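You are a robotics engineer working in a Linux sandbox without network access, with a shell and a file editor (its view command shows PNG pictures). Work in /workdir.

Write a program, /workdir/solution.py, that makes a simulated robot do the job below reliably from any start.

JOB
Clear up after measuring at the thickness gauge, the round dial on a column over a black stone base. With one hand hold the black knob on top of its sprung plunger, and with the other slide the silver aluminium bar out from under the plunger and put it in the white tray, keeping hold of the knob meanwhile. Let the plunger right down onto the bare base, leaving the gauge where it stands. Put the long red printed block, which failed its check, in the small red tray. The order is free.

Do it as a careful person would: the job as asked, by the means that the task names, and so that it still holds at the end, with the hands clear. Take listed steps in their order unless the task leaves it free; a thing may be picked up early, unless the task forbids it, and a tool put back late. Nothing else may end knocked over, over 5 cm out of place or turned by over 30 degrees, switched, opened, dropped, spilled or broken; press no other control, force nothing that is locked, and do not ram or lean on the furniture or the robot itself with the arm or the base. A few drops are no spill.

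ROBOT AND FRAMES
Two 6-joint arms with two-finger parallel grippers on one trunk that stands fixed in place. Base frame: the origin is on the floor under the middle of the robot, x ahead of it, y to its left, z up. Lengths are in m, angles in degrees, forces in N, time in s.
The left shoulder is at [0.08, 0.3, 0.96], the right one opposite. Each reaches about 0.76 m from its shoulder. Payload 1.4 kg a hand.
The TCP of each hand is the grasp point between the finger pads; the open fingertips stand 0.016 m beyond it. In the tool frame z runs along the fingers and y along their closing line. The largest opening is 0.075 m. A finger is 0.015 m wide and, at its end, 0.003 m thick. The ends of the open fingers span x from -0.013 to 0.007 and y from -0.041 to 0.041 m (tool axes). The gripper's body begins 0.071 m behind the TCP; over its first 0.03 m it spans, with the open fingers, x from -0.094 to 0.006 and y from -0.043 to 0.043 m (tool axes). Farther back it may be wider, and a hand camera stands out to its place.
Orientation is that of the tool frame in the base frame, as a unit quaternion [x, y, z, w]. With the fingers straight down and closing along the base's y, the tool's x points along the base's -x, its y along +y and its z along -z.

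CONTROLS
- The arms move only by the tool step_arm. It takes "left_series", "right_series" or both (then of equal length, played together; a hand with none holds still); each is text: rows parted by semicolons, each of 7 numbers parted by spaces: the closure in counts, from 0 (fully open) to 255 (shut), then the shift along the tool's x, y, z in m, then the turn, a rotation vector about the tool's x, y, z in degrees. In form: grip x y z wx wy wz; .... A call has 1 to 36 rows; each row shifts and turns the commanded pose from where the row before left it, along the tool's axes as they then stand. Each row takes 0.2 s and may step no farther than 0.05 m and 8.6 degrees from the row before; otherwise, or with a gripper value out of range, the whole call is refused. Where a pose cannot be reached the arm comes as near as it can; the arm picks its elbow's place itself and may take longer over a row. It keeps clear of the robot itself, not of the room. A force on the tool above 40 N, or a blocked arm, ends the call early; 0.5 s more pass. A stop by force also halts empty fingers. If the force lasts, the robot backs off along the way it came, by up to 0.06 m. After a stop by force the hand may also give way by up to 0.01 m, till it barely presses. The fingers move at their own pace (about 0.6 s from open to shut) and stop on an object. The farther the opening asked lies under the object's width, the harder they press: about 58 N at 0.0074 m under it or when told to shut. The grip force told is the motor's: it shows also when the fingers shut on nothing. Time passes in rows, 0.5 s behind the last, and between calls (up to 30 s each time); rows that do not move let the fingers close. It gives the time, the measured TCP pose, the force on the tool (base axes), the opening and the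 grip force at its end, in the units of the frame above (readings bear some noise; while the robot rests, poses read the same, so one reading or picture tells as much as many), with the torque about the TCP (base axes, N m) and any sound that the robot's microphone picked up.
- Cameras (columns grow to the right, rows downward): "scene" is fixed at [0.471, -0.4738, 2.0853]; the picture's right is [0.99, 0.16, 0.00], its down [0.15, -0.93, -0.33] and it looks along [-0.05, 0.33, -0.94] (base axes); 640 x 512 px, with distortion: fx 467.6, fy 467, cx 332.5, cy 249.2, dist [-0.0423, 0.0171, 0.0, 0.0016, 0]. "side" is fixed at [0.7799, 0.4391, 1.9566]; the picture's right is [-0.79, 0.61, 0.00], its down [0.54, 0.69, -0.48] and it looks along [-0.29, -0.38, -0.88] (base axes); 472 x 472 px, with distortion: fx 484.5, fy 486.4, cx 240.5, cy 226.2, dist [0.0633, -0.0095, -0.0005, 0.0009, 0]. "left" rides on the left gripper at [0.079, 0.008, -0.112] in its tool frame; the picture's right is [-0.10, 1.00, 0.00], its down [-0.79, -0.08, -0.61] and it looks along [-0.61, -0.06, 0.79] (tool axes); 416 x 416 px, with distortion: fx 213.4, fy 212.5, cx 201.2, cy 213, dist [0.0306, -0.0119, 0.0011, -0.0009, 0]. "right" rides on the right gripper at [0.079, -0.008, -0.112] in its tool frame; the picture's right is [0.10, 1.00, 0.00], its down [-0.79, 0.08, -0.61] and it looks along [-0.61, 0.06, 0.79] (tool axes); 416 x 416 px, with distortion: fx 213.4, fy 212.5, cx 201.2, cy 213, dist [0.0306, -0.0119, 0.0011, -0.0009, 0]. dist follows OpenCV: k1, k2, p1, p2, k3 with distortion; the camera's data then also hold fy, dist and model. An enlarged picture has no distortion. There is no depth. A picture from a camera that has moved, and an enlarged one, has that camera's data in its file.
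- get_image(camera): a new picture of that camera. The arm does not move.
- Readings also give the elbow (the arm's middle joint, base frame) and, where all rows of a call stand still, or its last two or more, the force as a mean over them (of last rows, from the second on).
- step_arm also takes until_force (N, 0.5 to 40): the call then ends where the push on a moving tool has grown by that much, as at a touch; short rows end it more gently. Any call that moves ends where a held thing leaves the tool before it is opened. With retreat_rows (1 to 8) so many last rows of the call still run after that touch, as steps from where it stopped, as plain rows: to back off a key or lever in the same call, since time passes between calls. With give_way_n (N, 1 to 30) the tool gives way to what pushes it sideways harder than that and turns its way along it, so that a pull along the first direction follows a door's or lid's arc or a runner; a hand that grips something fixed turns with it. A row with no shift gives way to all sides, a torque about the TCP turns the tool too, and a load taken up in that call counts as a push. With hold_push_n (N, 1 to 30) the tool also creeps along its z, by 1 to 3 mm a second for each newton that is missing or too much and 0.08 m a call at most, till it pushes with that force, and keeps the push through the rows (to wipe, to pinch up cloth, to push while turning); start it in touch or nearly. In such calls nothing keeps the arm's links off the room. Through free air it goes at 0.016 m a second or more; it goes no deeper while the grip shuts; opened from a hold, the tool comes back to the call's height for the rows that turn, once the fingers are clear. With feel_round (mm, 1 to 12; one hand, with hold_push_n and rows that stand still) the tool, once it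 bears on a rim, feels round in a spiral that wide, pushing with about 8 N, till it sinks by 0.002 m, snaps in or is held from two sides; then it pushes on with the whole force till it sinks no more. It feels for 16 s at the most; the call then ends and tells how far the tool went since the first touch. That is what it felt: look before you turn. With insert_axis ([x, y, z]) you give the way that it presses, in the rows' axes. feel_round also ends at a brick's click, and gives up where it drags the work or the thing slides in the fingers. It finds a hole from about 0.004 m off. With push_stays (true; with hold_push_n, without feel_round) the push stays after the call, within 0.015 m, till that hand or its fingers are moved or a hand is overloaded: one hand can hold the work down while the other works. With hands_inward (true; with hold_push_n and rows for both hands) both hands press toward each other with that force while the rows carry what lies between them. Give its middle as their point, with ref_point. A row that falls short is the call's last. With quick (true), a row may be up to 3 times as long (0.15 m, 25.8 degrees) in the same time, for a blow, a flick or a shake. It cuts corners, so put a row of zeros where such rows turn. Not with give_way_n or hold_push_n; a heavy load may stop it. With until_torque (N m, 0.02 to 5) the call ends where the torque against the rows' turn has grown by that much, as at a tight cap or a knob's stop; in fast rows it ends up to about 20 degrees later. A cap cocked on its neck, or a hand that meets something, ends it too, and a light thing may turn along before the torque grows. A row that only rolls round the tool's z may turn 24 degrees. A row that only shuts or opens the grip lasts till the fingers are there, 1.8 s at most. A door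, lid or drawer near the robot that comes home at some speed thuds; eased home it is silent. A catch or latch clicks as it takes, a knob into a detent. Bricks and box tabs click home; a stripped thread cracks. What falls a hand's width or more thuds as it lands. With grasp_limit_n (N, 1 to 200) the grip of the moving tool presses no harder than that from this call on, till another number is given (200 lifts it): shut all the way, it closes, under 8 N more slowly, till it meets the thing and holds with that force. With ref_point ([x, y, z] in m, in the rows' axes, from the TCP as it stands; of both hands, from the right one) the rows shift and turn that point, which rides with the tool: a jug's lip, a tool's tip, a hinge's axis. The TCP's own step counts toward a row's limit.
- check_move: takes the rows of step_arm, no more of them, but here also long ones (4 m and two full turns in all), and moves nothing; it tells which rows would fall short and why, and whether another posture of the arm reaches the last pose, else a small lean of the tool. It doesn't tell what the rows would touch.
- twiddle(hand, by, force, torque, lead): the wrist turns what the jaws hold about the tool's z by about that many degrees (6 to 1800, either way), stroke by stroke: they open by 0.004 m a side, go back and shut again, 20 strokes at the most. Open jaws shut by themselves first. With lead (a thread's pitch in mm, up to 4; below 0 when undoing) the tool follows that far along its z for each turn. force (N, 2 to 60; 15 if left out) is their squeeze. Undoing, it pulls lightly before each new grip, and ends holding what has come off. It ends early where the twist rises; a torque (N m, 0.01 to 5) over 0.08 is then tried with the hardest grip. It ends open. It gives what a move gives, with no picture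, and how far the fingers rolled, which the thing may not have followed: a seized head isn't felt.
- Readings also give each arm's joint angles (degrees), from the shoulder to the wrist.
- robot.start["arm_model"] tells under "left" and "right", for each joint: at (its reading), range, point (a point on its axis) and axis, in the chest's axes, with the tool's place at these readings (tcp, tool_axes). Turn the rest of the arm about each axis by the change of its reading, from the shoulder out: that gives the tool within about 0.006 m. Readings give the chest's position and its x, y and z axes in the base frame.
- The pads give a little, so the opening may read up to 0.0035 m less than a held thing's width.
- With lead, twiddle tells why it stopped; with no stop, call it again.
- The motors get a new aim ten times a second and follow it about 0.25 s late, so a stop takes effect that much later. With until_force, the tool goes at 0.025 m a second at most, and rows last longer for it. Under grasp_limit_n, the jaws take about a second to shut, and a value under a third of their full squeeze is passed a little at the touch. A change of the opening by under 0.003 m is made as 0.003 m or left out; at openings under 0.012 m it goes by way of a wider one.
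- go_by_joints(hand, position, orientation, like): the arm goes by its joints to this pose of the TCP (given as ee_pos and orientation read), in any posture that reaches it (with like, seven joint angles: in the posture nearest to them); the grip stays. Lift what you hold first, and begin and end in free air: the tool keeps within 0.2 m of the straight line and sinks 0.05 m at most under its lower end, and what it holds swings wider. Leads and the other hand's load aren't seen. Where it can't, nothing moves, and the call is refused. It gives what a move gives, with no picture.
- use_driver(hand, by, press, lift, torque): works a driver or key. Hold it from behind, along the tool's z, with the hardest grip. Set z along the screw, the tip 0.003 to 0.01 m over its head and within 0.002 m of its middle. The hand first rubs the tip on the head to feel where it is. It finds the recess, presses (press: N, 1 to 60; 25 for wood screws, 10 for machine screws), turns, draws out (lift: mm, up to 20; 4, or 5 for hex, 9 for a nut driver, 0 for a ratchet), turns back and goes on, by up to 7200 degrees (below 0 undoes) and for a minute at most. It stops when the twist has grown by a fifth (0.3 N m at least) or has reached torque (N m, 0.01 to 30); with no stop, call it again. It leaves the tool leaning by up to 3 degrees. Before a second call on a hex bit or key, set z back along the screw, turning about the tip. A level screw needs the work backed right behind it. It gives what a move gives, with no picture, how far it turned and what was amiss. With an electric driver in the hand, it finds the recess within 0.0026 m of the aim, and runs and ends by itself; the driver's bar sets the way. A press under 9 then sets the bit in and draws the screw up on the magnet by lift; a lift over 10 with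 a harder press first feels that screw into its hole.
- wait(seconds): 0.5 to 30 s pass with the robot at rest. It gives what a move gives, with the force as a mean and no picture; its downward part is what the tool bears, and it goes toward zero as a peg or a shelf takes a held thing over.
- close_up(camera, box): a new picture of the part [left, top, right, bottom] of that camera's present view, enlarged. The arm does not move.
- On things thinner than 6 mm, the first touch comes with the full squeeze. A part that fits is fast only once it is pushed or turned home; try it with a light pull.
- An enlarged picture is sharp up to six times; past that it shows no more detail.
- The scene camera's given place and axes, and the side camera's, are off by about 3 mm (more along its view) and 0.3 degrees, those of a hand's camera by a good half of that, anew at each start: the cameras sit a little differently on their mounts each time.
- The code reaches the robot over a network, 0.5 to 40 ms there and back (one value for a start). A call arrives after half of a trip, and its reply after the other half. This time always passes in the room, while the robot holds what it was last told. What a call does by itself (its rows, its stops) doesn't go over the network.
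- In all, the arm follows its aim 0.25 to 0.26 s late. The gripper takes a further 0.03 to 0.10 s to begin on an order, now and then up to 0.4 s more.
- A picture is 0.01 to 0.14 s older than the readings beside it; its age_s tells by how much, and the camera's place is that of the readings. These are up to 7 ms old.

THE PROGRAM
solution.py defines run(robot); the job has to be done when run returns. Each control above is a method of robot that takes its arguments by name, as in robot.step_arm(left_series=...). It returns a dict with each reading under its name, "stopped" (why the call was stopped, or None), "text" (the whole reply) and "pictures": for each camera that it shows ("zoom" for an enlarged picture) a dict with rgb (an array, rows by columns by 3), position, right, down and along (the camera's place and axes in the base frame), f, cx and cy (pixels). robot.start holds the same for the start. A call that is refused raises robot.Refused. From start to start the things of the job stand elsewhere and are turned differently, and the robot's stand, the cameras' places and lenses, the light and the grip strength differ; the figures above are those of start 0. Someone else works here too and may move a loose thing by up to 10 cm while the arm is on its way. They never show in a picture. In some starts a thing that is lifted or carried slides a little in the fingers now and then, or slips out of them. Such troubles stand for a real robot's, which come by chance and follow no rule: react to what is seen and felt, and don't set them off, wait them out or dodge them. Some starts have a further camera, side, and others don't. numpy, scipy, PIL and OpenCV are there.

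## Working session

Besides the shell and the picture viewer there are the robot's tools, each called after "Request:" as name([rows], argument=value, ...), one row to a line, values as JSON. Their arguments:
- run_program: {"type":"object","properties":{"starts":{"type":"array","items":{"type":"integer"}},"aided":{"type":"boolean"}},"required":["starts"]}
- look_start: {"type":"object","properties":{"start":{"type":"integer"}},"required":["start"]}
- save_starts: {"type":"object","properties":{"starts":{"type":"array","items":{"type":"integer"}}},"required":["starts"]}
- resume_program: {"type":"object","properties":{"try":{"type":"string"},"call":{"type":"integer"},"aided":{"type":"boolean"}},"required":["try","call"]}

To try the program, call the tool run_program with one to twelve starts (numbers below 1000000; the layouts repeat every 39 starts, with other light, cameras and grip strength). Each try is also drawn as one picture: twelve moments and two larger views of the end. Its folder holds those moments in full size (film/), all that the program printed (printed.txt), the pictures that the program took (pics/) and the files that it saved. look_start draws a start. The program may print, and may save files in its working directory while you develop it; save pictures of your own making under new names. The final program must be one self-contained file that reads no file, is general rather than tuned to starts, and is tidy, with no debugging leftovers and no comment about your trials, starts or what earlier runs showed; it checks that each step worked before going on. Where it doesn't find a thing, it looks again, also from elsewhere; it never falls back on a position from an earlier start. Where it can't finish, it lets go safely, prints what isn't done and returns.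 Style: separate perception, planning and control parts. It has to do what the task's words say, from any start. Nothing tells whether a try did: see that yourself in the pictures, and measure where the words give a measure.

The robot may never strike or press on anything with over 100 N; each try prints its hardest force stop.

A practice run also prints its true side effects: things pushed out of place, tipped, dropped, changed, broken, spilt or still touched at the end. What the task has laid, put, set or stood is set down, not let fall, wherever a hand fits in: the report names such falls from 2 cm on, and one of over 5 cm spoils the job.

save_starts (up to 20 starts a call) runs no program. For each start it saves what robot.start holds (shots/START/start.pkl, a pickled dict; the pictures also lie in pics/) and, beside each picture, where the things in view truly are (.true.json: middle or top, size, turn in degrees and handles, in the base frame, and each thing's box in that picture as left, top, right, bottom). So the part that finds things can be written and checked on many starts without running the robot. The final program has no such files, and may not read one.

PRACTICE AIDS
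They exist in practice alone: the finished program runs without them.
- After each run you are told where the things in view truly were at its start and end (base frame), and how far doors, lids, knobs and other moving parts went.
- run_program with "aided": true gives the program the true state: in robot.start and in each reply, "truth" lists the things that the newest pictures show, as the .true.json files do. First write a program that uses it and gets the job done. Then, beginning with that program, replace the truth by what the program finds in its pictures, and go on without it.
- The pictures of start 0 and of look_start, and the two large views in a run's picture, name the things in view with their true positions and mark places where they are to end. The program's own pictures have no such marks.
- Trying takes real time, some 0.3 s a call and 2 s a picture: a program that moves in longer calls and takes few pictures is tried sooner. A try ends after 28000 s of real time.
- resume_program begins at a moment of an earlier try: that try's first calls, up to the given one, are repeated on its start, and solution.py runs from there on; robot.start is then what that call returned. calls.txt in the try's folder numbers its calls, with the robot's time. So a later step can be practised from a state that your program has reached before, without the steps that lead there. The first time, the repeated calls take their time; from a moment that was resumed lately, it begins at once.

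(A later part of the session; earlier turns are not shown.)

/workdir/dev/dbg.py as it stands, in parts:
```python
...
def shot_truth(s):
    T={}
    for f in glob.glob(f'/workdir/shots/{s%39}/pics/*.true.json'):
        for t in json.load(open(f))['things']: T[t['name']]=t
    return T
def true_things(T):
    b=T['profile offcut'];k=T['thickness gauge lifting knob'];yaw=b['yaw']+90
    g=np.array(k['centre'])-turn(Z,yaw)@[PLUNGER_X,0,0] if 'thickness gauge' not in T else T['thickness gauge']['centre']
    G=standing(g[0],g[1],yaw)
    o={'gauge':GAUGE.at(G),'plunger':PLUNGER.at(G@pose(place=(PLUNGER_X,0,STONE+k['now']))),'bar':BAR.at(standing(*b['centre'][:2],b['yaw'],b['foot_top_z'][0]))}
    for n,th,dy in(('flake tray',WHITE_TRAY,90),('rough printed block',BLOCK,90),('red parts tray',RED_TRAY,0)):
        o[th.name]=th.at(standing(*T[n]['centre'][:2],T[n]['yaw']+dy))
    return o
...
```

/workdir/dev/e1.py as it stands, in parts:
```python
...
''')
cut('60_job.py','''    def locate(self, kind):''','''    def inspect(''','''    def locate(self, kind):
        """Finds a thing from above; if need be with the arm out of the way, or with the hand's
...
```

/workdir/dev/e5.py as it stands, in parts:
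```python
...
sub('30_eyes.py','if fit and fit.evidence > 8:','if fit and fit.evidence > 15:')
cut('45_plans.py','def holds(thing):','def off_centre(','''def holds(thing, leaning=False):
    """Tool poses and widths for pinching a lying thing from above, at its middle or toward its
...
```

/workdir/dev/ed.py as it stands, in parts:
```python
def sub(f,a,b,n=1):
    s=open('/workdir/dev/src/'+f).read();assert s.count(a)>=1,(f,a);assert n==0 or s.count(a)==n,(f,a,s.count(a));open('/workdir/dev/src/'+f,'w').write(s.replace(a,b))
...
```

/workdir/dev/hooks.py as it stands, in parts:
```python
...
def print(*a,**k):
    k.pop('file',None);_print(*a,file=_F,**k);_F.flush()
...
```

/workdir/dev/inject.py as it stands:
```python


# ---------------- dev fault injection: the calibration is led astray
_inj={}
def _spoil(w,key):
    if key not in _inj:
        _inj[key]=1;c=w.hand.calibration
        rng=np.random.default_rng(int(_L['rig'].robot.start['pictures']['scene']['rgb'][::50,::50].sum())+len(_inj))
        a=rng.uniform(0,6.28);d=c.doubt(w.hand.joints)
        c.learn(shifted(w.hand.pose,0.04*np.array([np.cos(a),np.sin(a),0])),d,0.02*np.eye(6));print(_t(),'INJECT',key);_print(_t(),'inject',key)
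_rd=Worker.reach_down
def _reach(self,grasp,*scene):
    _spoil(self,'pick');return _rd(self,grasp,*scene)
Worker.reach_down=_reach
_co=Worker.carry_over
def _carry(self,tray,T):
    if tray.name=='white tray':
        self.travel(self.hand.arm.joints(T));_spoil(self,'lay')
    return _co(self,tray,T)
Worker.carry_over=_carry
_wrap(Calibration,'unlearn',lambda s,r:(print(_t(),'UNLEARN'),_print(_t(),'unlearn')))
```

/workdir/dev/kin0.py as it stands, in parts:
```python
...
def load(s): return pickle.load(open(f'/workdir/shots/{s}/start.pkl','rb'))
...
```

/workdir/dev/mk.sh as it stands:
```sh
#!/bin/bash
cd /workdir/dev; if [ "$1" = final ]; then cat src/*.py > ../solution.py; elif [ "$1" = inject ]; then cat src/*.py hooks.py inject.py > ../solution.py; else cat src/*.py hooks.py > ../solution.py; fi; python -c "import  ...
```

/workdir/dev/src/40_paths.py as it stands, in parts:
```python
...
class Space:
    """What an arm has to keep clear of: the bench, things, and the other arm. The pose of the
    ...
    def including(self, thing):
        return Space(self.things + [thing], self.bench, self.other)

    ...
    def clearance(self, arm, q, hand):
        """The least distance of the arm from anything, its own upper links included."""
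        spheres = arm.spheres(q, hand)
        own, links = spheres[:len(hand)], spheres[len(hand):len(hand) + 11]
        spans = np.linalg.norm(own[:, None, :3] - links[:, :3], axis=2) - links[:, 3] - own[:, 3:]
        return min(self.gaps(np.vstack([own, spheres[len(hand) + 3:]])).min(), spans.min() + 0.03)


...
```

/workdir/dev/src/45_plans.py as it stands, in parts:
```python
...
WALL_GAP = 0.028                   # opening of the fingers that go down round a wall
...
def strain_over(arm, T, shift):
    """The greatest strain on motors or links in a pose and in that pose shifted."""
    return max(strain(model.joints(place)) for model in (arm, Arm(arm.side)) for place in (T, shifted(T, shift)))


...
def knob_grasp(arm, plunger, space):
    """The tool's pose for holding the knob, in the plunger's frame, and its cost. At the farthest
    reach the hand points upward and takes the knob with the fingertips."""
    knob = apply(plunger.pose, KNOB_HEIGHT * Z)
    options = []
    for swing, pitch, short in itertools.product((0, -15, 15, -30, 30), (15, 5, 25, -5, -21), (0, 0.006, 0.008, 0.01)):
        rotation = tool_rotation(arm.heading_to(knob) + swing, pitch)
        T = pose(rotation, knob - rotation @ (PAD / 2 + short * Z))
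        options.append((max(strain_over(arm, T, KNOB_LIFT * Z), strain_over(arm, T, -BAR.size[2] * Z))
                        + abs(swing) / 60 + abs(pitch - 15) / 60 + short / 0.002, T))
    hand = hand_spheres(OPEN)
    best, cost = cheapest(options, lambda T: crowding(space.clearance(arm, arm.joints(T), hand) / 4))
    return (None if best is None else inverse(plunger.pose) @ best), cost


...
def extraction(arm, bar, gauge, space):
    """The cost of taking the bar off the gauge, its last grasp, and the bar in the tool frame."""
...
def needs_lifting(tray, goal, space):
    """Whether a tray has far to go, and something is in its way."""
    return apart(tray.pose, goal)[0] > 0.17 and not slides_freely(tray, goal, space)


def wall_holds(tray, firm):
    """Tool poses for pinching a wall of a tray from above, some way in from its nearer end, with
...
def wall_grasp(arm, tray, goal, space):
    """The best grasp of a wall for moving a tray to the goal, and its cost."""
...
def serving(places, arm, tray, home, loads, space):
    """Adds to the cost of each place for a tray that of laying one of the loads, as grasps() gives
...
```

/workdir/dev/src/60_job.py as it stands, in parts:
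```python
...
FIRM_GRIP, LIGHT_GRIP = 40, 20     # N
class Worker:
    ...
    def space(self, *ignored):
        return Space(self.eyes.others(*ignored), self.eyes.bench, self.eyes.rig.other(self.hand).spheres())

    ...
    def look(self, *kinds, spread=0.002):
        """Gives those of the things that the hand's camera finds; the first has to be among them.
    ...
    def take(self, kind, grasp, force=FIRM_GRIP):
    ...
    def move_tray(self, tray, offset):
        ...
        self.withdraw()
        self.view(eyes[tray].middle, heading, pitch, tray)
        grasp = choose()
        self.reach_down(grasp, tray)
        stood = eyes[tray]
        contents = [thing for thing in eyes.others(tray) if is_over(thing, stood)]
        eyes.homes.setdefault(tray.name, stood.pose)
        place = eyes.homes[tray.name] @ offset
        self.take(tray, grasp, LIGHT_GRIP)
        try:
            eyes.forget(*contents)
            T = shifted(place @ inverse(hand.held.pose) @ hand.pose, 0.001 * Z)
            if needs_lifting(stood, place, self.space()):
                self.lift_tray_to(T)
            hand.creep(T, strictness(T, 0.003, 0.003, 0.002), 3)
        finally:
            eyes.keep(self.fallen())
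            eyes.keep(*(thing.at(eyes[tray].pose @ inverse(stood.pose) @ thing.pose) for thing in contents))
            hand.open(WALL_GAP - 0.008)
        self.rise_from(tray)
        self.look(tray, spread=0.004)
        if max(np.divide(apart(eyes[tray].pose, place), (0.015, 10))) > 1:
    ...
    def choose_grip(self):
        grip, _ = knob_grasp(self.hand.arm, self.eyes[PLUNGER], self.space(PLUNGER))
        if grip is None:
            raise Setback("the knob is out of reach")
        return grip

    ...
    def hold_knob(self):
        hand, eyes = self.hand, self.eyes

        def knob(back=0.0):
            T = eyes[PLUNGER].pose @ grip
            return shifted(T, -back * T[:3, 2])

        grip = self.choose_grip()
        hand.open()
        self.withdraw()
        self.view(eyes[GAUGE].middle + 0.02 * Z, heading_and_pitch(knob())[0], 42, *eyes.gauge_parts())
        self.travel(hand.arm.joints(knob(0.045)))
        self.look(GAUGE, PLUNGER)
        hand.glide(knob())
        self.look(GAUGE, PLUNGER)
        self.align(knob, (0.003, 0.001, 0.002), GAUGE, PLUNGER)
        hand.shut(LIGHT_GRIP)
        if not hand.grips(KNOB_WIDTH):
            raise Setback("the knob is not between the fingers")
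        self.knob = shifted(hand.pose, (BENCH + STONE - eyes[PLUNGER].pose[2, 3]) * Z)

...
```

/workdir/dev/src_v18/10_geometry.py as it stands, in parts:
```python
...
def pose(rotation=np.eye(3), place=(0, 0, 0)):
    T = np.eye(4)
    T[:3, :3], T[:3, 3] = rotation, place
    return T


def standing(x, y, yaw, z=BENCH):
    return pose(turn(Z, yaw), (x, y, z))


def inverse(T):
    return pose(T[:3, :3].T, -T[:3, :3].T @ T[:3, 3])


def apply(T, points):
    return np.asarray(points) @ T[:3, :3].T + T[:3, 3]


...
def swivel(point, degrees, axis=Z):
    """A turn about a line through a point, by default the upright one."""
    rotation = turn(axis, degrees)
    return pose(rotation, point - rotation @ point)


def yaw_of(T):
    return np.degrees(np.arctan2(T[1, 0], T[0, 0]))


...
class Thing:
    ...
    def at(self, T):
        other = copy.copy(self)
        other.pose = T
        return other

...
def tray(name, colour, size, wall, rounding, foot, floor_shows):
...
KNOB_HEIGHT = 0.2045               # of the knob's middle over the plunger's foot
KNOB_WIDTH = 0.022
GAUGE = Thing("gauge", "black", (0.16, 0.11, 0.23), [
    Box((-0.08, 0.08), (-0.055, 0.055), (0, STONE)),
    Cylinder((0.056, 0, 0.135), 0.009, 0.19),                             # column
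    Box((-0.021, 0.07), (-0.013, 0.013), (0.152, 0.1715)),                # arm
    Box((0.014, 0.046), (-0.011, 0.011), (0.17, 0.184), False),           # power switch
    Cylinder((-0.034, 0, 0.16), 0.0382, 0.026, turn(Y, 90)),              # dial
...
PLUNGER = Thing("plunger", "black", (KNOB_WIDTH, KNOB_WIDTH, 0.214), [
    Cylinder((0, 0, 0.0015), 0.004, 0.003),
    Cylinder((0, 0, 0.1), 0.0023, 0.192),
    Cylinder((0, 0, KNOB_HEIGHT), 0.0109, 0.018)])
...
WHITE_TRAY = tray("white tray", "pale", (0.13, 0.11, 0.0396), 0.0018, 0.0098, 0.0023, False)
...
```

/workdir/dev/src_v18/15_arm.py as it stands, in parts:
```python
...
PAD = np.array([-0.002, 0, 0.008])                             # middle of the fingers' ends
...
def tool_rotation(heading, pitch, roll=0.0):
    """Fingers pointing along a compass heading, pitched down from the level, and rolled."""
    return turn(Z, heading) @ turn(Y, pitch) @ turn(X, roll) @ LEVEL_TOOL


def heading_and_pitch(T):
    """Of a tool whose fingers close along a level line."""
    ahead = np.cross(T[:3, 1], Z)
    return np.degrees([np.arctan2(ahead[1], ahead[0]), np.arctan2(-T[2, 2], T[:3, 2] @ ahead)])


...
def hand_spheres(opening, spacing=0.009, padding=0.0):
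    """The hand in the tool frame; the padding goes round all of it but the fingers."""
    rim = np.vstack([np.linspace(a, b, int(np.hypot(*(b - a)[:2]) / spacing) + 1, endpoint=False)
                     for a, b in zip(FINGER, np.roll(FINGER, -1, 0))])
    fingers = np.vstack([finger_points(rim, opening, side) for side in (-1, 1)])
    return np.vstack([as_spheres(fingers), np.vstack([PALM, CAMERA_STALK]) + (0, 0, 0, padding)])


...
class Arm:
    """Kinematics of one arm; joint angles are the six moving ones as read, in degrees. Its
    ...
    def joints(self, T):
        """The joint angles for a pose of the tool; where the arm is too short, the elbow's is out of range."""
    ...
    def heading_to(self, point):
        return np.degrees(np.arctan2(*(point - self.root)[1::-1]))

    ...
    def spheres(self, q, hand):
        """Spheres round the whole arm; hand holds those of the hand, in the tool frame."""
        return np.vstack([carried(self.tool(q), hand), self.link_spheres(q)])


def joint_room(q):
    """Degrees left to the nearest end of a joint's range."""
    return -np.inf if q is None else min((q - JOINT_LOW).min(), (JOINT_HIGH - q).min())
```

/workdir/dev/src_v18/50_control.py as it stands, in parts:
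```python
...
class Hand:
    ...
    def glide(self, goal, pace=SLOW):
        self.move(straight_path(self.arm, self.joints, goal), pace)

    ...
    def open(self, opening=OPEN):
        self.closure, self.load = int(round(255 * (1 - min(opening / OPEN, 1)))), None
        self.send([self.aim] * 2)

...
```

View /workdir/runs/029_start498/film.png

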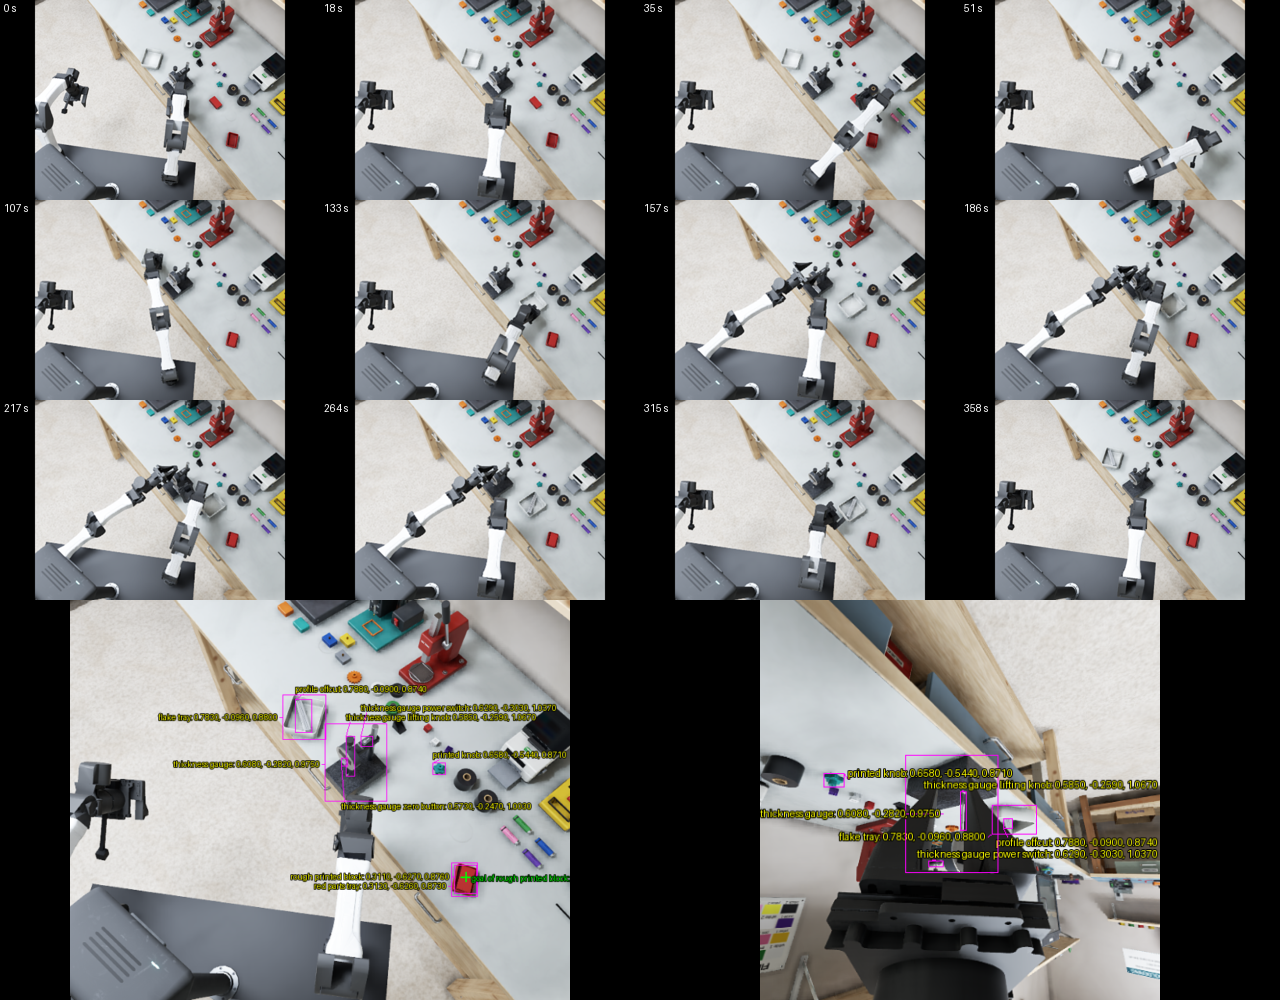

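```bash
cd /workdir/dev; export OMP_NUM_THREADS=1; cat > /tmp/q4.py <<'EOF'
from dbg import *
L,R=Arm('left'),Arm('right')
for s in (10,13,17,30):
    o=true_things(shot_truth(s));g=o['gauge']
    knob=apply(o['plunger'].pose,KNOB_HEIGHT*Z);bar=o['bar']
    ends=[apply(bar.pose,(e*0.06,0,0.01)) for e in(-1,1)]
    print(s,'gauge',g.pose[:2,3],'%.0f'%yaw_of(g.pose),'knob',knob,'tray',o['white tray'].pose[:2,3],'red',o['red tray'].pose[:2,3],'block',o['block'].pose[:2,3])
    for A in(L,R):
        d=lambda p:'%.3f/%.3f'%(np.linalg.norm((p-A.root)[:2]),np.linalg.norm(p-A.root))
        print('   ',A.side,'knob',d(knob),'bar ends',[d(e) for e in ends],'tray',d(o['white tray'].middle),'heading %.0f'%A.heading_to(knob),'bar yaw %.0f'%yaw_of(bar.pose))
    # max reach at knob height
for z in(1.087,1.067,0.91):
    best=[]
    for pitch in range(-40,60,3):
        for r in np.arange(0.9,0.5,-0.001):
            T=pose(tool_rotation(0,pitch),L.root*(1,1,0)+(r,0,z))
            q=L.joints(T)
            if joint_room(q)>0: best.append((r,pitch,q.round()));break
    print(z,sorted(best,key=lambda b:-b[0])[:3])
EOF
PYTHONPATH=.:$PYTHONPATH python /tmp/q4.py; python - <<'EOF'
import pickle
d=pickle.load(open('/workdir/shots/13/start.pkl','rb'))
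import json
print(d['arm_model']['left'])
EOF
```

```text
10 gauge [ 0.537 -0.354] -45 knob [ 0.5137 -0.3307  1.124 ] tray [ 0.774 -0.243] red [ 0.387 -0.694] block [ 0.342 -0.53 ]
    left knob 0.777/0.794 bar ends ['0.774/0.776', '0.792/0.793'] tray 0.897/0.901 heading -54 bar yaw -135
    right knob 0.455/0.483 bar ends ['0.508/0.510', '0.428/0.431'] tray 0.716/0.721 heading -4 bar yaw -135
13 gauge [ 0.679 -0.424] -45 knob [ 0.6557 -0.4007  1.124 ] tray [ 0.827 -0.245] red [ 0.508 -0.791] block [ 0.41  -0.683]
    left knob 0.920/0.934 bar ends ['0.922/0.923', '0.931/0.932'] tray 0.941/0.944 heading -50 bar yaw -135
    right knob 0.604/0.626 bar ends ['0.651/0.653', '0.581/0.583'] tray 0.769/0.773 heading -10 bar yaw -135
17 gauge [ 0.63 -0.37] 0 knob [ 0.597 -0.37   1.124] tray [ 0.656 -0.075] red [ 0.592 -0.74 ] block [ 0.704 -0.662]
    left knob 0.859/0.874 bar ends ['0.809/0.810', '0.901/0.903'] tray 0.704/0.709 heading -51 bar yaw -90
    right knob 0.542/0.566 bar ends ['0.542/0.544', '0.555/0.557'] tray 0.637/0.642 heading -7 bar yaw -90
30 gauge [ 0.608 -0.283] -45 knob [ 0.5847 -0.2597  1.124 ] tray [ 0.779 -0.093] red [ 0.31  -0.625] block [ 0.528 -0.522]
    left knob 0.767/0.784 bar ends ['0.774/0.776', '0.776/0.778'] tray 0.819/0.823 heading -47 bar yaw -135
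    right knob 0.526/0.551 bar ends ['0.585/0.587', '0.494/0.496'] tray 0.748/0.752 heading 4 bar yaw -135
1.087 [(np.float64(0.7689999999999999), -22, array([ -0.,  79.,  19., -30.,  90.,   0.])), (np.float64(0.7689999999999999), -19, array([ -0.,  77.,  20., -26.,  90.,   0.])), (np.float64(0.7679999999999999), -25, array([ -0.,  80.,  19., -34.,  90.,   0.]))]
1.067 [(np.float64(0.7719999999999999), -22, array([ -0.,  82.,  18., -31.,  90.,   0.])), (np.float64(0.7719999999999999), -19, array([ -0.,  79.,  21., -28.,  90.,   0.])), (np.float64(0.7719999999999999), -16, array([ -0.,  78.,  19., -23.,  90.,   0.]))]
0.91 [(np.float64(0.7779999999999999), -10, array([ -0.,  94.,  17., -31.,  90.,   0.])), (np.float64(0.7779999999999999), -7, array([ -0.,  91.,  20., -28.,  90.,   0.])), (np.float64(0.7779999999999999), -4, array([ -0.,  90.,  19., -23.,  90.,   0.]))]
{'at': [-0.16, 26.7, 0.0, 93.13, 59.56, 90.41, -0.25], 'range': [[-148.0, 173.0], [-88.0, 118.0], [0.0, 0.0], [2.0, 175.0], [-88.0, 88.0], [2.0, 178.0], [-118.0, 118.0]], 'point': [[0.06, 0.3, -0.0409], [0.08, 0.3, 0.0], [0.08, 0.3, 0.0], [0.1986, 0.3004, 0.2359], [0.441, 0.301, 0.1661], [0.4813, 0.3012, 0.0925], [0.4422, 0.3013, 0.0568]], 'axis': [[0.0, 0.0, -1.0], [-0.0028, 1.0, 0.0], [0.0, 0.0, 0.0], [-0.0028, 1.0, 0.0], [-0.0028, 1.0, 0.0], [0.9999, 0.0028, 0.0108], [-0.0108, -0.0072, 0.9999]], 'slides': [False, False, False, False, False, False, False], 'tcp': [0.3996, 0.3023, -0.0747], 'tool_axes': [[-0.9999, 0.0016, -0.0108], [0.0015, 1.0, 0.0072], [0.0108, 0.0072, -0.9999]]}
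```

```bash
cd /workdir/dev; export OMP_NUM_THREADS=1; cp -r src src_v19; python - <<'EOF'
from ed import *
sub('45_plans.py','''    for swing, pitch, short in itertools.product((0, -15, 15, -30, 30), (15, 5, 25, -5, -21), (0, 0.006, 0.008, 0.01)):
''','''    ways = [*itertools.product((0, -15, 15, -30, 30), (15, 5, 25, -5), (0, 0.006)),
            *itertools.product((0,), (-21,), np.arange(0, 0.0185, 0.001))]
    for swing, pitch, short in ways:
''')
EOF
PYTHONPATH=.:$PYTHONPATH python /tmp/far.py 10 30 4 7 32
```

```text
10 knob 10.4 [-54. -21.] extr 1.7 place inf linkgap None
    near_places 96 0 inf None 8s
    far_places 6 6 2.8 (array([ 0.488, -0.551]), array([ 0.185, -0.174,  0.   ])) 18s
30 knob 5.6 [-47. -21.] extr 1.6 place inf linkgap None
    near_places 24 0 inf None 2s
    far_places 11 11 3.3 (array([ 0.506, -0.498]), array([ 0.16 , -0.224,  0.   ])) 26s
4 knob 0.1 [-2. 15.] extr 11.3 place inf linkgap None
    near_places 120 37 5.9 (array([ 0.585, -0.071]), array([0.085, 0.249, 0.   ])) 48s
7 knob 0.1 [-9. 15.] extr 13.1 place inf linkgap None
    near_places 128 44 5.9 (array([ 0.55 , -0.127]), array([0.1  , 0.243, 0.   ])) 56s
32 knob 0.1 [-2. 15.] extr 11.3 place 2.0 linkgap 0.179
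```

```bash
cd /workdir/dev; export OMP_NUM_THREADS=1; diff -r src src_v19; python - <<'EOF'
from ed import *
sub('60_job.py','''        self.look(GAUGE, PLUNGER)
        hand.glide(knob())
''','''        self.look(GAUGE, PLUNGER)
        grip = self.choose_grip()
        hand.glide(knob())
''')
sub('60_job.py','''        self.take(tray, grasp, LIGHT_GRIP)
''','''        lifted = needs_lifting(stood, place, self.space(tray))
        self.take(tray, grasp, FIRM_GRIP if lifted else LIGHT_GRIP)
''')
sub('60_job.py','''            if needs_lifting(stood, place, self.space()):
''','''            if lifted:
''')
EOF
diff -r src src_v19; grep -n -A22 "hold_knob" ../runs/029_start498/log.txt | cut -c1-220 | head -60; grep -n -A4 "move_plunger" ../runs/029_start498/log.txt | cut -c1-220
```

```text
diff -r src/45_plans.py src_v19/45_plans.py
242,244c242
<     ways = [*itertools.product((0, -15, 15, -30, 30), (15, 5, 25, -5), (0, 0.006)),
<             *itertools.product((0,), (-21,), np.arange(0, 0.0185, 0.001))]
<     for swing, pitch, short in ways:
---
>     for swing, pitch, short in itertools.product((0, -15, 15, -30, 30), (15, 5, 25, -5, -21), (0, 0.006, 0.008, 0.01)):
diff -r src/45_plans.py src_v19/45_plans.py
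242,244c242
<     ways = [*itertools.product((0, -15, 15, -30, 30), (15, 5, 25, -5), (0, 0.006)),
<             *itertools.product((0,), (-21,), np.arange(0, 0.0185, 0.001))]
<     for swing, pitch, short in ways:
---
>     for swing, pitch, short in itertools.product((0, -15, 15, -30, 30), (15, 5, 25, -5, -21), (0, 0.006, 0.008, 0.01)):
diff -r src/60_job.py src_v19/60_job.py
315,316c315
<         lifted = needs_lifting(stood, place, self.space(tray))
<         self.take(tray, grasp, FIRM_GRIP if lifted else LIGHT_GRIP)
---
>         self.take(tray, grasp, LIGHT_GRIP)
320c319
<             if lifted:
---
>             if needs_lifting(stood, place, self.space()):
357d355
<         grip = self.choose_grip()
111: 143.0 hold_knob l 
112- 143.0 choose_grip l 
113- 144.0    open l [] 75.0 0.0
114- 144.0 view l gauge,plunger,bar
115- 148.2   mount left 0.86 [2.6 1.2 0.5]
116- 148.2   look#28 l gauge,plunger,bar 3 [0.65 0.7  0.76] [212  94 214] corr [  2.9   4.8 -18.8] [1.  3.7 1.3] own [-0.3 -0.  -0.2  0.6  0.2 -0.  -0.7]
117- 152.4   look#29 l gauge,plunger 2 [0.61 0.73] [248 126] corr [-3.2 -0.8 -0.4] [-0.3 -0.9  0.1] own [ 0.3  0.2  0.1 -0.5]
118- 156.8   look#30 l gauge,plunger 2 [0.8  0.74] [141 155] corr [ 0.3 -0.6  1. ] [ 0.1  0.4 -0.4] own [-0.  -0.1  0.1  0.3]
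119- 156.8 align l gauge,plunger
120- 158.2    settle l 1 [ 0.4  1.3 -1.5] -> [-0.6  1.3 -0.3] 0.6
121- 158.2   look#31 l gauge,plunger 2 [0.81 0.72] [143 156] corr [-0.4  0.   1. ] [ 0.   0.  -0.2] own [-0.1  0.1 -0.   0.1]
122- 163.3    grip l (20,) 21.3 15.7
123- 163.3 trace r bar
124- 163.3 reach_for_bar r 
125- 163.3    plan end_grasp w20 o40 hp[ 0. 28.] x-48 c1.1
126- 166.6    open r [] 74.7 0.1
127- 166.6 view r gauge,bar,plunger
128- 169.2   look#32 r gauge,bar,plunger 3 [0.69 0.63 0.58] [379 115  63] corr [-2.5  0.2  1.9] [-0.2 -0.3 -0.3] own [-0.1  0.2 -0.5 -0.3  0.4 -0.1  0.6]
129- 169.2    plan end_grasp w20 o40 hp[ 0. 30.] x-48 c1.1
130- 174.7    open r ['40.0'] 41.7 0.2
131- 176.3 close_in r 
132- 176.3   look#33 r gauge,bar,plunger 3 [0.58 0.51 0.56] [376  36  54] corr [-0.5 -1.7 -1.5] [-0.1  0.7 -0.4] own [-0.2  0.  -0.   0.4 -0.1  0.2  0. ]
133- 176.3    plan end_grasp w20 o40 hp[ 0. 30.] x-48 c1.0
137: 184.3 move_plunger l 
138- 189.9    settle l 3 [-0.7  0.5  3.5] -> [-1.   0.8  5.2] 2.6
139- 189.9    creep l 5 len 11 off [0.6 0.9 1.7 1.6 1.3] F [-7.6, 7.6, -3.7]
140- 189.9 slide_bar_out r 
141- 189.9 take_end r 
--
196: 263.8 move_plunger l 
197- 271.9    settle l 3 [ 0.6 -0.3 -7.1] -> [ 0.6 -0.7 -5.8] 2.9
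198- 271.9    creep l 8 len 32 off [0.3 0.2 1.6 0.3 1.  1.2 1.3 1.2] F [6.7, -5.8, 2.1]
199- 271.9 leave_knob l 
200- 273.4    open l [] 75.0 0.0
```

```bash
cd /workdir/dev; ./mk.sh; python -c "print(517%39,556%39)"
```

```text
2729 ../solution.py
10 10
```

Request:
run_program(starts=[517,556], aided=true)

```text
start 517: the program ran to its end; ended at 323 s after 98 calls; force stops 0; side effects: none; picture: runs/030_start517/film.png
truly, at the start (base frame, m): thickness gauge lifting knob middle [0.514, -0.33, 1.087], slid to 0.0195 (shut 0.0, open 0.04); profile offcut middle [0.525, -0.327, 0.91], turned -135.0 degrees; flake tray middle [0.774, -0.243, 0.88], turned -105.0 degrees; rough printed block middle [0.342, -0.53, 0.872], turned -74.0 degrees; red parts tray middle [0.387, -0.694, 0.873], turned 164.0 degrees; thickness gauge zero button middle [0.502, -0.319, 1.003], slid to -0.0 (shut 0.0, open 0.003); thickness gauge middle [0.537, -0.354, 0.975], turned -135.0 degrees; thickness gauge power switch middle [0.558, -0.374, 1.037], turned to -12.0 degrees (shut -12.0, open 12.0); assembly bench fittings drawer middle [0.69, -0.365, 0.745], slid to 0.0 (shut 0.0, open 0.33); printed knob middle [0.587, -0.615, 0.871], turned -135.0 degrees
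truly, at the end (base frame, m): thickness gauge lifting knob middle [0.514, -0.33, 1.087], slid to 0.0195 (shut 0.0, open 0.04); profile offcut middle [0.525, -0.327, 0.91], turned -135.0 degrees; flake tray middle [0.799, -0.179, 0.88], turned -104.0 degrees; rough printed block middle [0.39, -0.695, 0.876], turned -106.0 degrees; red parts tray middle [0.39, -0.695, 0.873], turned 162.0 degrees; thickness gauge zero button middle [0.502, -0.319, 1.003], slid to -0.0 (shut 0.0, open 0.003); thickness gauge power switch middle [0.558, -0.374, 1.037], turned to -12.0 degrees (shut -12.0, open 12.0); thickness gauge middle [0.537, -0.354, 0.975], turned -135.0 degrees; printed knob middle [0.587, -0.615, 0.871], turned -135.0 degrees
truly, parts that move: thickness gauge lifting knob slides from 0 (shut) to 40 (open) mm: 19.5 at the start, 19.5 to 19.5 on the way, 19.5 at the end; thickness gauge zero button slides from 0 (shut) to 3 (open) mm: -0 at the start, -0 to -0 on the way, -0 at the end; thickness gauge power switch turns from -12 (shut) to 12 (open) degrees: -12 at the start, -12 to -12 on the way, -12 at the end; assembly bench fittings drawer slides from 0 (shut) to 330 (open) mm: 0 at the start, 0 to 0 on the way, 0 at the end; assembly bench prints drawer slides from 0 (shut) to 330 (open) mm: 0 at the start, 0 to 0 on the way, 0 at the end; tag printer print button slides from 0 (shut) to 3 (open) mm: -0 at the start, -0 to -0 on the way, -0 at the end; tag printer power switch turns from -12 (shut) to 12 (open) degrees: -12 at the start, -12 to -12 on the way, -12 at the end; first printed roller bearing slides from 0 (shut) to 6 (open) mm: 0 at the start, 0 to 0 on the way, 0 at the end
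 101.2 the white tray is not where it was
 106.3 the white tray cannot be brought within reach
 106.3 the white tray cannot be brought within reach
 106.3 the white tray cannot be brought within reach
 106.3 the white tray cannot be brought within reach
 106.3 the white tray cannot be brought within reach
 106.3 the white tray cannot be brought within reach
 106.3 the white tray cannot be brought within reach
 106.3 the white tray cannot be brought within reach
 106.3 the white tray cannot be brought within reach
NOT DONE putting the bar in the white tray the white tray cannot be brought within reach

start 556: the program ran to its end; ended at 60 s after 51 calls; force stops 0; side effects: none; picture: runs/030_start556/film.png
truly, at the start (base frame, m): thickness gauge lifting knob middle [0.514, -0.33, 1.087], slid to 0.0195 (shut 0.0, open 0.04); profile offcut middle [0.525, -0.327, 0.91], turned -135.0 degrees; flake tray middle [0.774, -0.243, 0.88], turned -105.0 degrees; rough printed block middle [0.342, -0.53, 0.872], turned -74.0 degrees; red parts tray middle [0.387, -0.694, 0.873], turned 164.0 degrees; thickness gauge zero button middle [0.502, -0.319, 1.003], slid to -0.0 (shut 0.0, open 0.003); thickness gauge middle [0.537, -0.354, 0.975], turned -135.0 degrees; thickness gauge power switch middle [0.558, -0.374, 1.037], turned to -12.0 degrees (shut -12.0, open 12.0); assembly bench fittings drawer middle [0.69, -0.365, 0.745], slid to 0.0 (shut 0.0, open 0.33); printed knob middle [0.587, -0.615, 0.871], turned -135.0 degrees
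truly, at the end (base frame, m): thickness gauge lifting knob middle [0.514, -0.33, 1.087], slid to 0.0195 (shut 0.0, open 0.04); profile offcut middle [0.525, -0.327, 0.91], turned -135.0 degrees; flake tray middle [0.774, -0.243, 0.88], turned -105.0 degrees; rough printed block middle [0.389, -0.698, 0.876], turned -107.0 degrees; red parts tray middle [0.39, -0.695, 0.873], turned 163.0 degrees; thickness gauge zero button middle [0.502, -0.319, 1.003], slid to -0.0 (shut 0.0, open 0.003); thickness gauge power switch middle [0.558, -0.374, 1.037], turned to -12.0 degrees (shut -12.0, open 12.0); thickness gauge middle [0.537, -0.354, 0.975], turned -135.0 degrees; printed knob middle [0.587, -0.615, 0.871], turned -135.0 degrees; printed bracket middle [0.721, -0.481, 0.877], turned -135.0 degrees
truly, parts that move: thickness gauge lifting knob slides from 0 (shut) to 40 (open) mm: 19.5 at the start, 19.5 to 19.5 on the way, 19.5 at the end; thickness gauge zero button slides from 0 (shut) to 3 (open) mm: -0 at the start, -0 to -0 on the way, -0 at the end; thickness gauge power switch turns from -12 (shut) to 12 (open) degrees: -12 at the start, -12 to -12 on the way, -12 at the end; assembly bench fittings drawer slides from 0 (shut) to 330 (open) mm: 0 at the start, 0 to 0 on the way, 0 at the end; assembly bench prints drawer slides from 0 (shut) to 330 (open) mm: 0 at the start, 0 to 0 on the way, 0 at the end; tag printer print button slides from 0 (shut) to 3 (open) mm: -0 at the start, -0 to -0 on the way, -0 at the end; tag printer power switch turns from -12 (shut) to 12 (open) degrees: -12 at the start, -12 to -12 on the way, -12 at the end
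  49.4 the hands cannot reach both the knob and the bar
NOT DONE clearing the gauge the hands cannot reach both the knob and the bar
```

```bash
cd /workdir/dev; grep -v "creep\|settle" ../runs/030_start517/log.txt | awk '$1>45' | cut -c1-200 | head -70; echo; grep "examine" ../runs/030_start556/log.txt | cut -c1-200; tail -8 ../runs/030_start556/log.txt
```

```text
  46.0 let_go r 
  47.8    open r ['43.0'] 43.1 0.1
  47.8 rise_from r red tray
  49.6 depart r 
  51.0   look#18 r red tray 1 [0.67] [442] corr [-1.4 -0.7 -0.9] [-0.3  0.1  0.1] own [ 1.   0.2 -0.9]
  51.0   round#19 0.021 True 0.95/110 [ 0.391 -0.696  0.876] tilt 0
  51.0 stand_down l 
  51.0 stand_down r 
  51.0    plan end_grasp w20 o40 hp[ 0. 28.] x-48 c1.1
  51.0 locate r white tray
  51.0   examine#20 scene white tray 0.81 [ 0.779 -0.245  0.88 ] -15 [0.81]
  51.0   examine#21 side white tray 0.79 [ 0.772 -0.241  0.88 ] -15 [0.79]
  51.0 locate l gauge
  51.0   examine#22 scene gauge 0.75 [ 0.54  -0.355  0.975] -45 [0.75 0.54 0.77]
  51.0   examine#23 side gauge 0.68 [ 0.536 -0.35   0.975] -45 [0.68 0.82 0.75]
  51.0 spheres_at_knob l 
  51.0 choose_grip l 
  51.0    plan end_grasp w20 o40 hp[ 0. 28.] x-48 c1.1
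  51.0    plan end_grasp w20 o40 hp[ 0. 38.] x-16 c0.5
  51.0    plan end_grasp w20 o49 hp[-17.  26.] x-48 c4.8
  51.0    plan end_grasp w20 o40 hp[ 0. 38.] x-12 c0.4
  51.0    plan end_grasp w20 o49 hp[-17.  28.] x-48 c6.6
  51.0    plan end_grasp w20 o40 hp[ 0. 38.] x-12 c0.4
  51.0    plan end_grasp w20 o40 hp[ 0. 28.] x-48 c1.1
  51.0    plan end_grasp w20 o40 hp[ 0. 38.] x-16 c0.5
  51.0 move_tray r white tray
  84.3    open r [] 75.0 0.0
  86.4 view r white tray
  98.3   look#24 r white tray 0 [0.28] [365] corr [0. 0. 0.] [0. 0. 0.] own [0.5 0.6 0.1]
 101.2   look#25 r white tray 0 [0.29] [351] corr [0. 0. 0.] [0. 0. 0.] own [ 0.9  1.1 -0.5]
 101.2 SETBACK the white tray is not where it was
 101.2 recover l 
 101.2 recover r 
 101.2 locate r white tray
 101.2   examine#26 side white tray 0.43 [ 0.795 -0.187  0.88 ] -14 [0.43]
 101.2 park r 
 106.3   examine#27 scene white tray 0.20 [ 0.793 -0.224  0.88 ] -14 [0.2]
 106.3   examine#28 side white tray 0.82 [ 0.797 -0.177  0.88 ] -14 [0.82]
 106.3 locate l gauge
 106.3   examine#29 scene gauge 0.70 [ 0.54  -0.355  0.975] -45 [0.7  0.54 0.8 ]
 106.3   examine#30 side gauge 0.70 [ 0.536 -0.35   0.975] -45 [0.7  0.82 0.76]
 106.3 spheres_at_knob l 
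 106.3 choose_grip l 
 106.3    plan end_grasp w20 o40 hp[ 0. 28.] x-48 c1.1
 106.3    plan end_grasp w20 o40 hp[ 0. 38.] x-16 c0.5
 106.3    plan end_grasp w20 o49 hp[-17.  26.] x-48 c4.8
 106.3    plan end_grasp w20 o40 hp[ 0. 38.] x-12 c0.4
 106.3    plan end_grasp w20 o40 hp[ 0. 28.] x-48 c1.1
 106.3    plan end_grasp w20 o40 hp[ 0. 38.] x-16 c0.5
 106.3    plan end_grasp w20 o49 hp[-17.  26.] x-48 c4.8
 106.3    plan end_grasp w20 o40 hp[ 0. 38.] x-12 c0.4
 106.3 SETBACK the white tray cannot be brought within reach
 106.3 recover l 
 106.3 recover r 
 106.3 locate r white tray
 106.3   examine#31 scene white tray 0.84 [ 0.804 -0.18   0.88 ] -14 [0.84]
 106.3   examine#32 side white tray 0.80 [ 0.797 -0.177  0.88 ] -14 [0.8]
 106.3 locate l gauge
 106.3   examine#33 scene gauge 0.71 [ 0.54  -0.355  0.975] -45 [0.71 0.56 0.76]
 106.3   examine#34 side gauge 0.70 [ 0.536 -0.35   0.975] -45 [0.7  0.82 0.76]
 106.3 spheres_at_knob l 
 106.3 choose_grip l 
 106.3    plan end_grasp w20 o40 hp[ 0. 28.] x-48 c1.1
 106.3    plan end_grasp w20 o40 hp[ 0. 38.] x-16 c0.5
 106.3    plan end_grasp w20 o49 hp[-17.  26.] x-48 c4.8
 106.3    plan end_grasp w20 o40 hp[ 0. 38.] x-12 c0.4
 106.3    plan end_grasp w20 o40 hp[ 0. 28.] x-48 c1.1
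 106.3    plan end_grasp w20 o40 hp[ 0. 38.] x-16 c0.5
 106.3    plan end_grasp w20 o49 hp[-17.  26.] x-48 c4.8
 106.3    plan end_grasp w20 o40 hp[ 0. 38.] x-12 c0.4

   5.2   examine#0 scene gauge 0.71 [ 0.544 -0.355  0.975] -45 [0.71 0.79 0.7 ]
   5.2   examine#1 scene red tray 0.64 [ 0.393 -0.697  0.873] -16 [0.64]
   5.2   examine#3 scene block 0.87 [ 0.348 -0.532  0.872] 16 [0.4]
   5.2   examine#4 scene white tray 0.81 [ 0.783 -0.245  0.88 ] -15 [0.81]
   5.2   examine#6 scene block 0.87 [ 0.348 -0.532  0.872] 16 [0.43]
   5.2   examine#8 side block 0.74 [ 0.343 -0.532  0.872] 15 [0.34]
   5.2   examine#9 scene red tray 0.65 [ 0.393 -0.697  0.873] -16 [0.65]
   5.2   examine#10 side red tray 0.63 [ 0.387 -0.695  0.873] -16 [0.63]
  21.3   examine#13 scene red tray 0.65 [ 0.393 -0.697  0.873] -16 [0.65]
  21.3   examine#14 side red tray 0.63 [ 0.387 -0.695  0.873] -16 [0.63]
  49.4    plan end_grasp w20 o40 hp[ 0. 28.] x-48 c1.1
  49.4 SETBACK the hands cannot reach both the knob and the bar
Not done: clearing the gauge, because the hands cannot reach both the knob and the bar.
  49.4 stand_down l 
  49.4 stand_down r 
  49.4 park l 
  53.8 park r 
real 214 s, cpu 20
```

View /workdir/runs/030_start517/film.png

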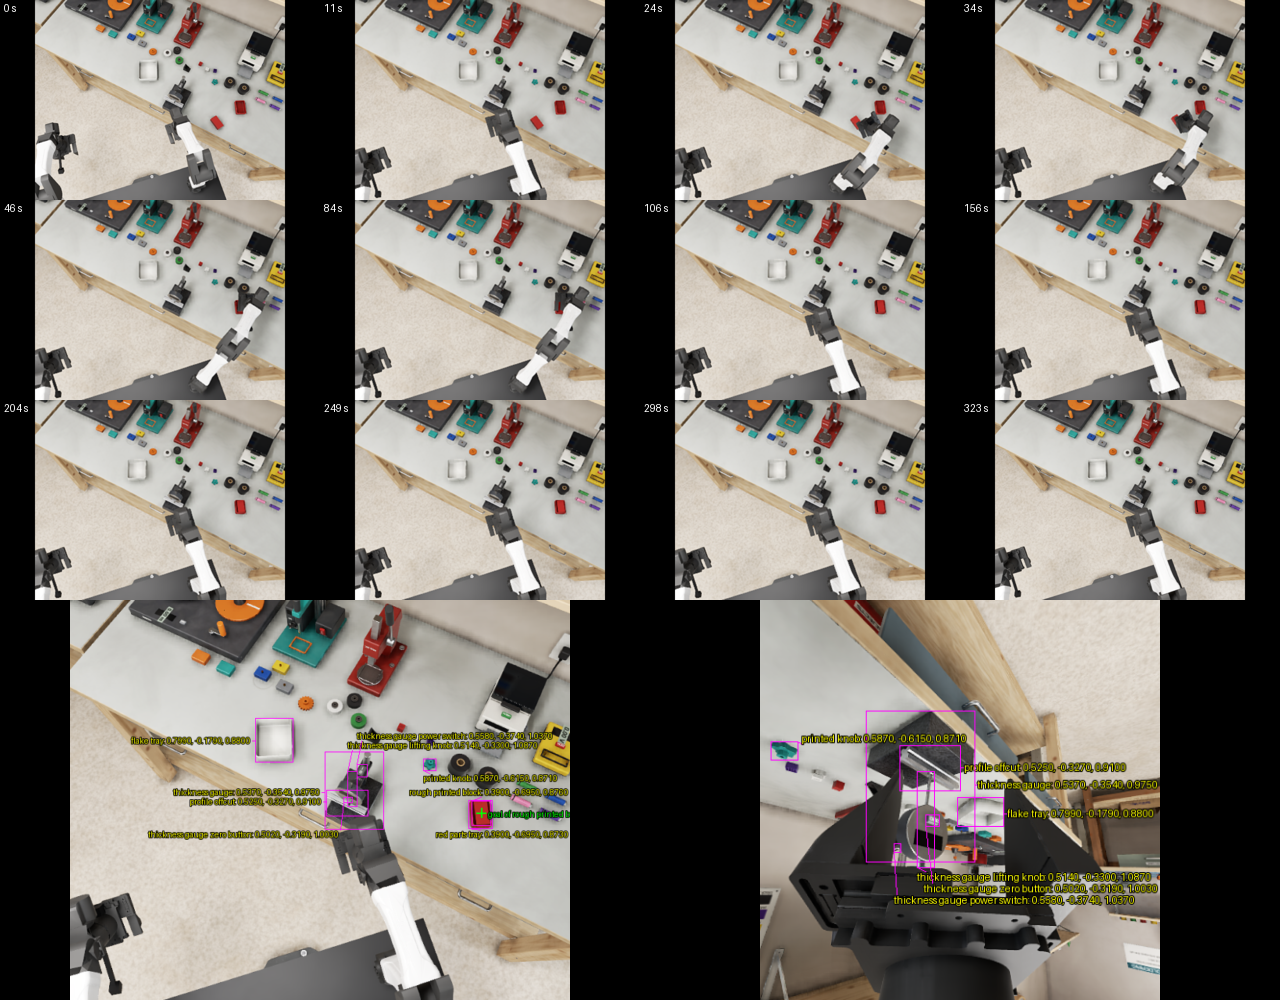

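```bash
cd /workdir/dev; export OMP_NUM_THREADS=1; cat > /tmp/q5.py <<'EOF'
from dbg import *
L,P=Arm('left'),Arm('right')
o=true_things(shot_truth(10));g=o['gauge'];bench=g.pose@pose(place=-GAUGE.size[0]/2*X);o.pop('block')
sp=lambda *ig,other=None:Space([t for n,t in o.items() if n not in ig],bench,other)
grip,c=knob_grasp(L,o['plunger'],sp('plunger'));print('grip',c,apply(inverse(grip),KNOB_HEIGHT*Z))
hs=L.spheres(L.joints(o['plunger'].pose@grip),hand_spheres(KNOB_WIDTH));rest=sp('bar','white tray',other=hs)
for tray in(o['white tray'],WHITE_TRAY.at(standing(0.799,-0.179,-14)),WHITE_TRAY.at(standing(0.804,-0.18,-14))):
    dr=lambda t:extraction(P,o['bar'],g,rest.including(t))
    c0,gr,load=dr(tray)
    opts=list(serving(far_places,P,tray,tray.pose,[(0,gr,load)],rest))
    print(tray.pose[:2,3],len(opts))
    for c,T in opts: print('   %.1f'%c,T[:2,3].round(3),'%.0f'%yaw_of(T),apply(inverse(bench),T[:3,3]).round(3),'hinder %.1f'%(dr(tray.at(T))[0]-c0),'wall %.1f'%wall_grasp(P,tray,T,sp('white tray'))[1])
    hand=hand_spheres(WALL_GAP,0.003,0.003);S=sp('white tray')
    for cost,tool in wall_holds(tray,True):
        for skew in(0,-15,15,-30,30):
            f=swivel(apply(tool,PAD),skew)@tool
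            c=strain_over(P,tray.pose@f,0.03*Z)
            if c<np.inf: print('      hold',heading_and_pitch(tray.pose@f).round(),skew,apply(tool,PAD).round(3),'%.1f'%c,P.joints(tray.pose@f).round(),round(1e3*S.including(tray).clearance(P,P.joints(tray.pose@f),hand),1))
EOF
PYTHONPATH=.:$PYTHONPATH python /tmp/q5.py
```

```text
grip 10.40827663385082 [-0.001 -0.     0.02 ]
[ 0.774 -0.243] 6
   2.4 [ 0.399 -0.541] -55 [ 0.115 -0.23   0.   ] hinder 3.7 wall 2.4
   2.2 [ 0.488 -0.551] -50 [ 0.185 -0.174  0.   ] hinder 0.0 wall 2.4
   2.3 [ 0.453 -0.531] -50 [ 0.146 -0.184  0.   ] hinder 3.7 wall 2.3
   2.3 [ 0.419 -0.511] -50 [ 0.107 -0.194  0.   ] hinder 3.7 wall 2.4
   2.1 [ 0.472 -0.496] -45 [ 0.134 -0.146  0.   ] hinder 3.7 wall 2.3
   2.2 [ 0.436 -0.479] -45 [ 0.097 -0.16   0.   ] hinder 6.1 wall 2.4
      hold [-15.  27.] 0 [-0.029 -0.054  0.038] 0.1 [  5.  54.  65.  -0. 108.   9.] -3.1
      hold [-30.  27.] -15 [-0.029 -0.054  0.038] 0.2 [  8.  60.  52.  11. 124.  20.] -3.1
      hold [-0. 27.] 15 [-0.029 -0.054  0.038] 0.1 [ 1. 52. 68. -4. 91.  1.] -29.7
      hold [15. 27.] 30 [-0.029 -0.054  0.038] 0.1 [-2. 54. 66. -1. 75. -8.] -42.7
      hold [-15.  33.] 0 [-0.029 -0.054  0.039] 0.2 [  5.  58.  53.  14. 106.  11.] 6.8
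      hold [-30.  33.] -15 [-0.029 -0.054  0.039] 2.2 [  7.  66.  36.  27. 121.  23.] 6.8
      hold [-0. 33.] 15 [-0.029 -0.054  0.039] 0.2 [ 1. 56. 57. 10. 91.  1.] -11.7
      hold [15. 33.] 30 [-0.029 -0.054  0.039] 0.2 [-2. 57. 54. 13. 76. -9.] -29.0
      hold [-0. 39.] 15 [-0.029 -0.054  0.039] 0.8 [ 1. 62. 41. 26. 91.  1.] -17.1
      hold [15. 39.] 30 [-0.029 -0.054  0.039] 8.9 [ -2.  65.  35.  30.  77. -11.] -21.4
      hold [-0. 27.] 15 [-0.029  0.054  0.038] 0.4 [ 12.  65.  44.   8. 100.   5.] -3.1
      hold [15. 27.] 30 [-0.029  0.054  0.038] 0.4 [ 8. 64. 46.  7. 84. -3.] -3.1
      hold [45. 27.] -30 [-0.064 -0.019  0.038] 0.2 [ -4.  58.  54.  16.  48. -28.] -40.5
      hold [45. 33.] -30 [-0.064 -0.019  0.039] 0.9 [ -3.  63.  40.  31.  51. -31.] -31.9
[ 0.799 -0.179] 4
   2.4 [ 0.48 -0.55] -54 [ 0.178 -0.178  0.   ] hinder 0.0 wall inf
   2.5 [ 0.446 -0.529] -54 [ 0.139 -0.188  0.   ] hinder 3.7 wall inf
   2.3 [ 0.464 -0.495] -49 [ 0.128 -0.151  0.   ] hinder 3.7 wall inf
   inf [ 0.707 -0.251] -19 [0.128 0.193 0.   ] hinder 0.0 wall 4.9
      hold [-14.  27.] 0 [-0.029 -0.054  0.038] 0.5 [ 11.  65.  43.  11. 112.  12.] -3.1
      hold [ 1. 27.] 15 [-0.029 -0.054  0.038] 0.2 [ 7. 61. 51.  5. 96.  3.] -3.1
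      hold [16. 27.] 30 [-0.029 -0.054  0.038] 0.3 [ 4. 62. 50.  6. 79. -6.] -9.1
      hold [46. 27.] -30 [-0.064 -0.019  0.038] 2.1 [  2.  68.  35.  22.  52. -24.] -18.3
[ 0.804 -0.18 ] 4
   2.4 [ 0.484 -0.553] -54 [ 0.183 -0.178  0.   ] hinder 0.0 wall inf
   2.5 [ 0.449 -0.533] -54 [ 0.144 -0.188  0.   ] hinder 3.7 wall inf
   2.3 [ 0.468 -0.498] -49 [ 0.133 -0.15   0.   ] hinder 3.7 wall inf
   inf [ 0.712 -0.253] -19 [0.132 0.195 0.   ] hinder 0.0 wall 8.6
      hold [-14.  27.] 0 [-0.029 -0.054  0.038] 0.9 [ 11.  68.  38.  13. 112.  12.] -3.1
      hold [ 1. 27.] 15 [-0.029 -0.054  0.038] 0.3 [ 7. 63. 48.  6. 96.  3.] -3.1
      hold [16. 27.] 30 [-0.029 -0.054  0.038] 0.3 [ 4. 64. 46.  7. 79. -6.] -10.8
```

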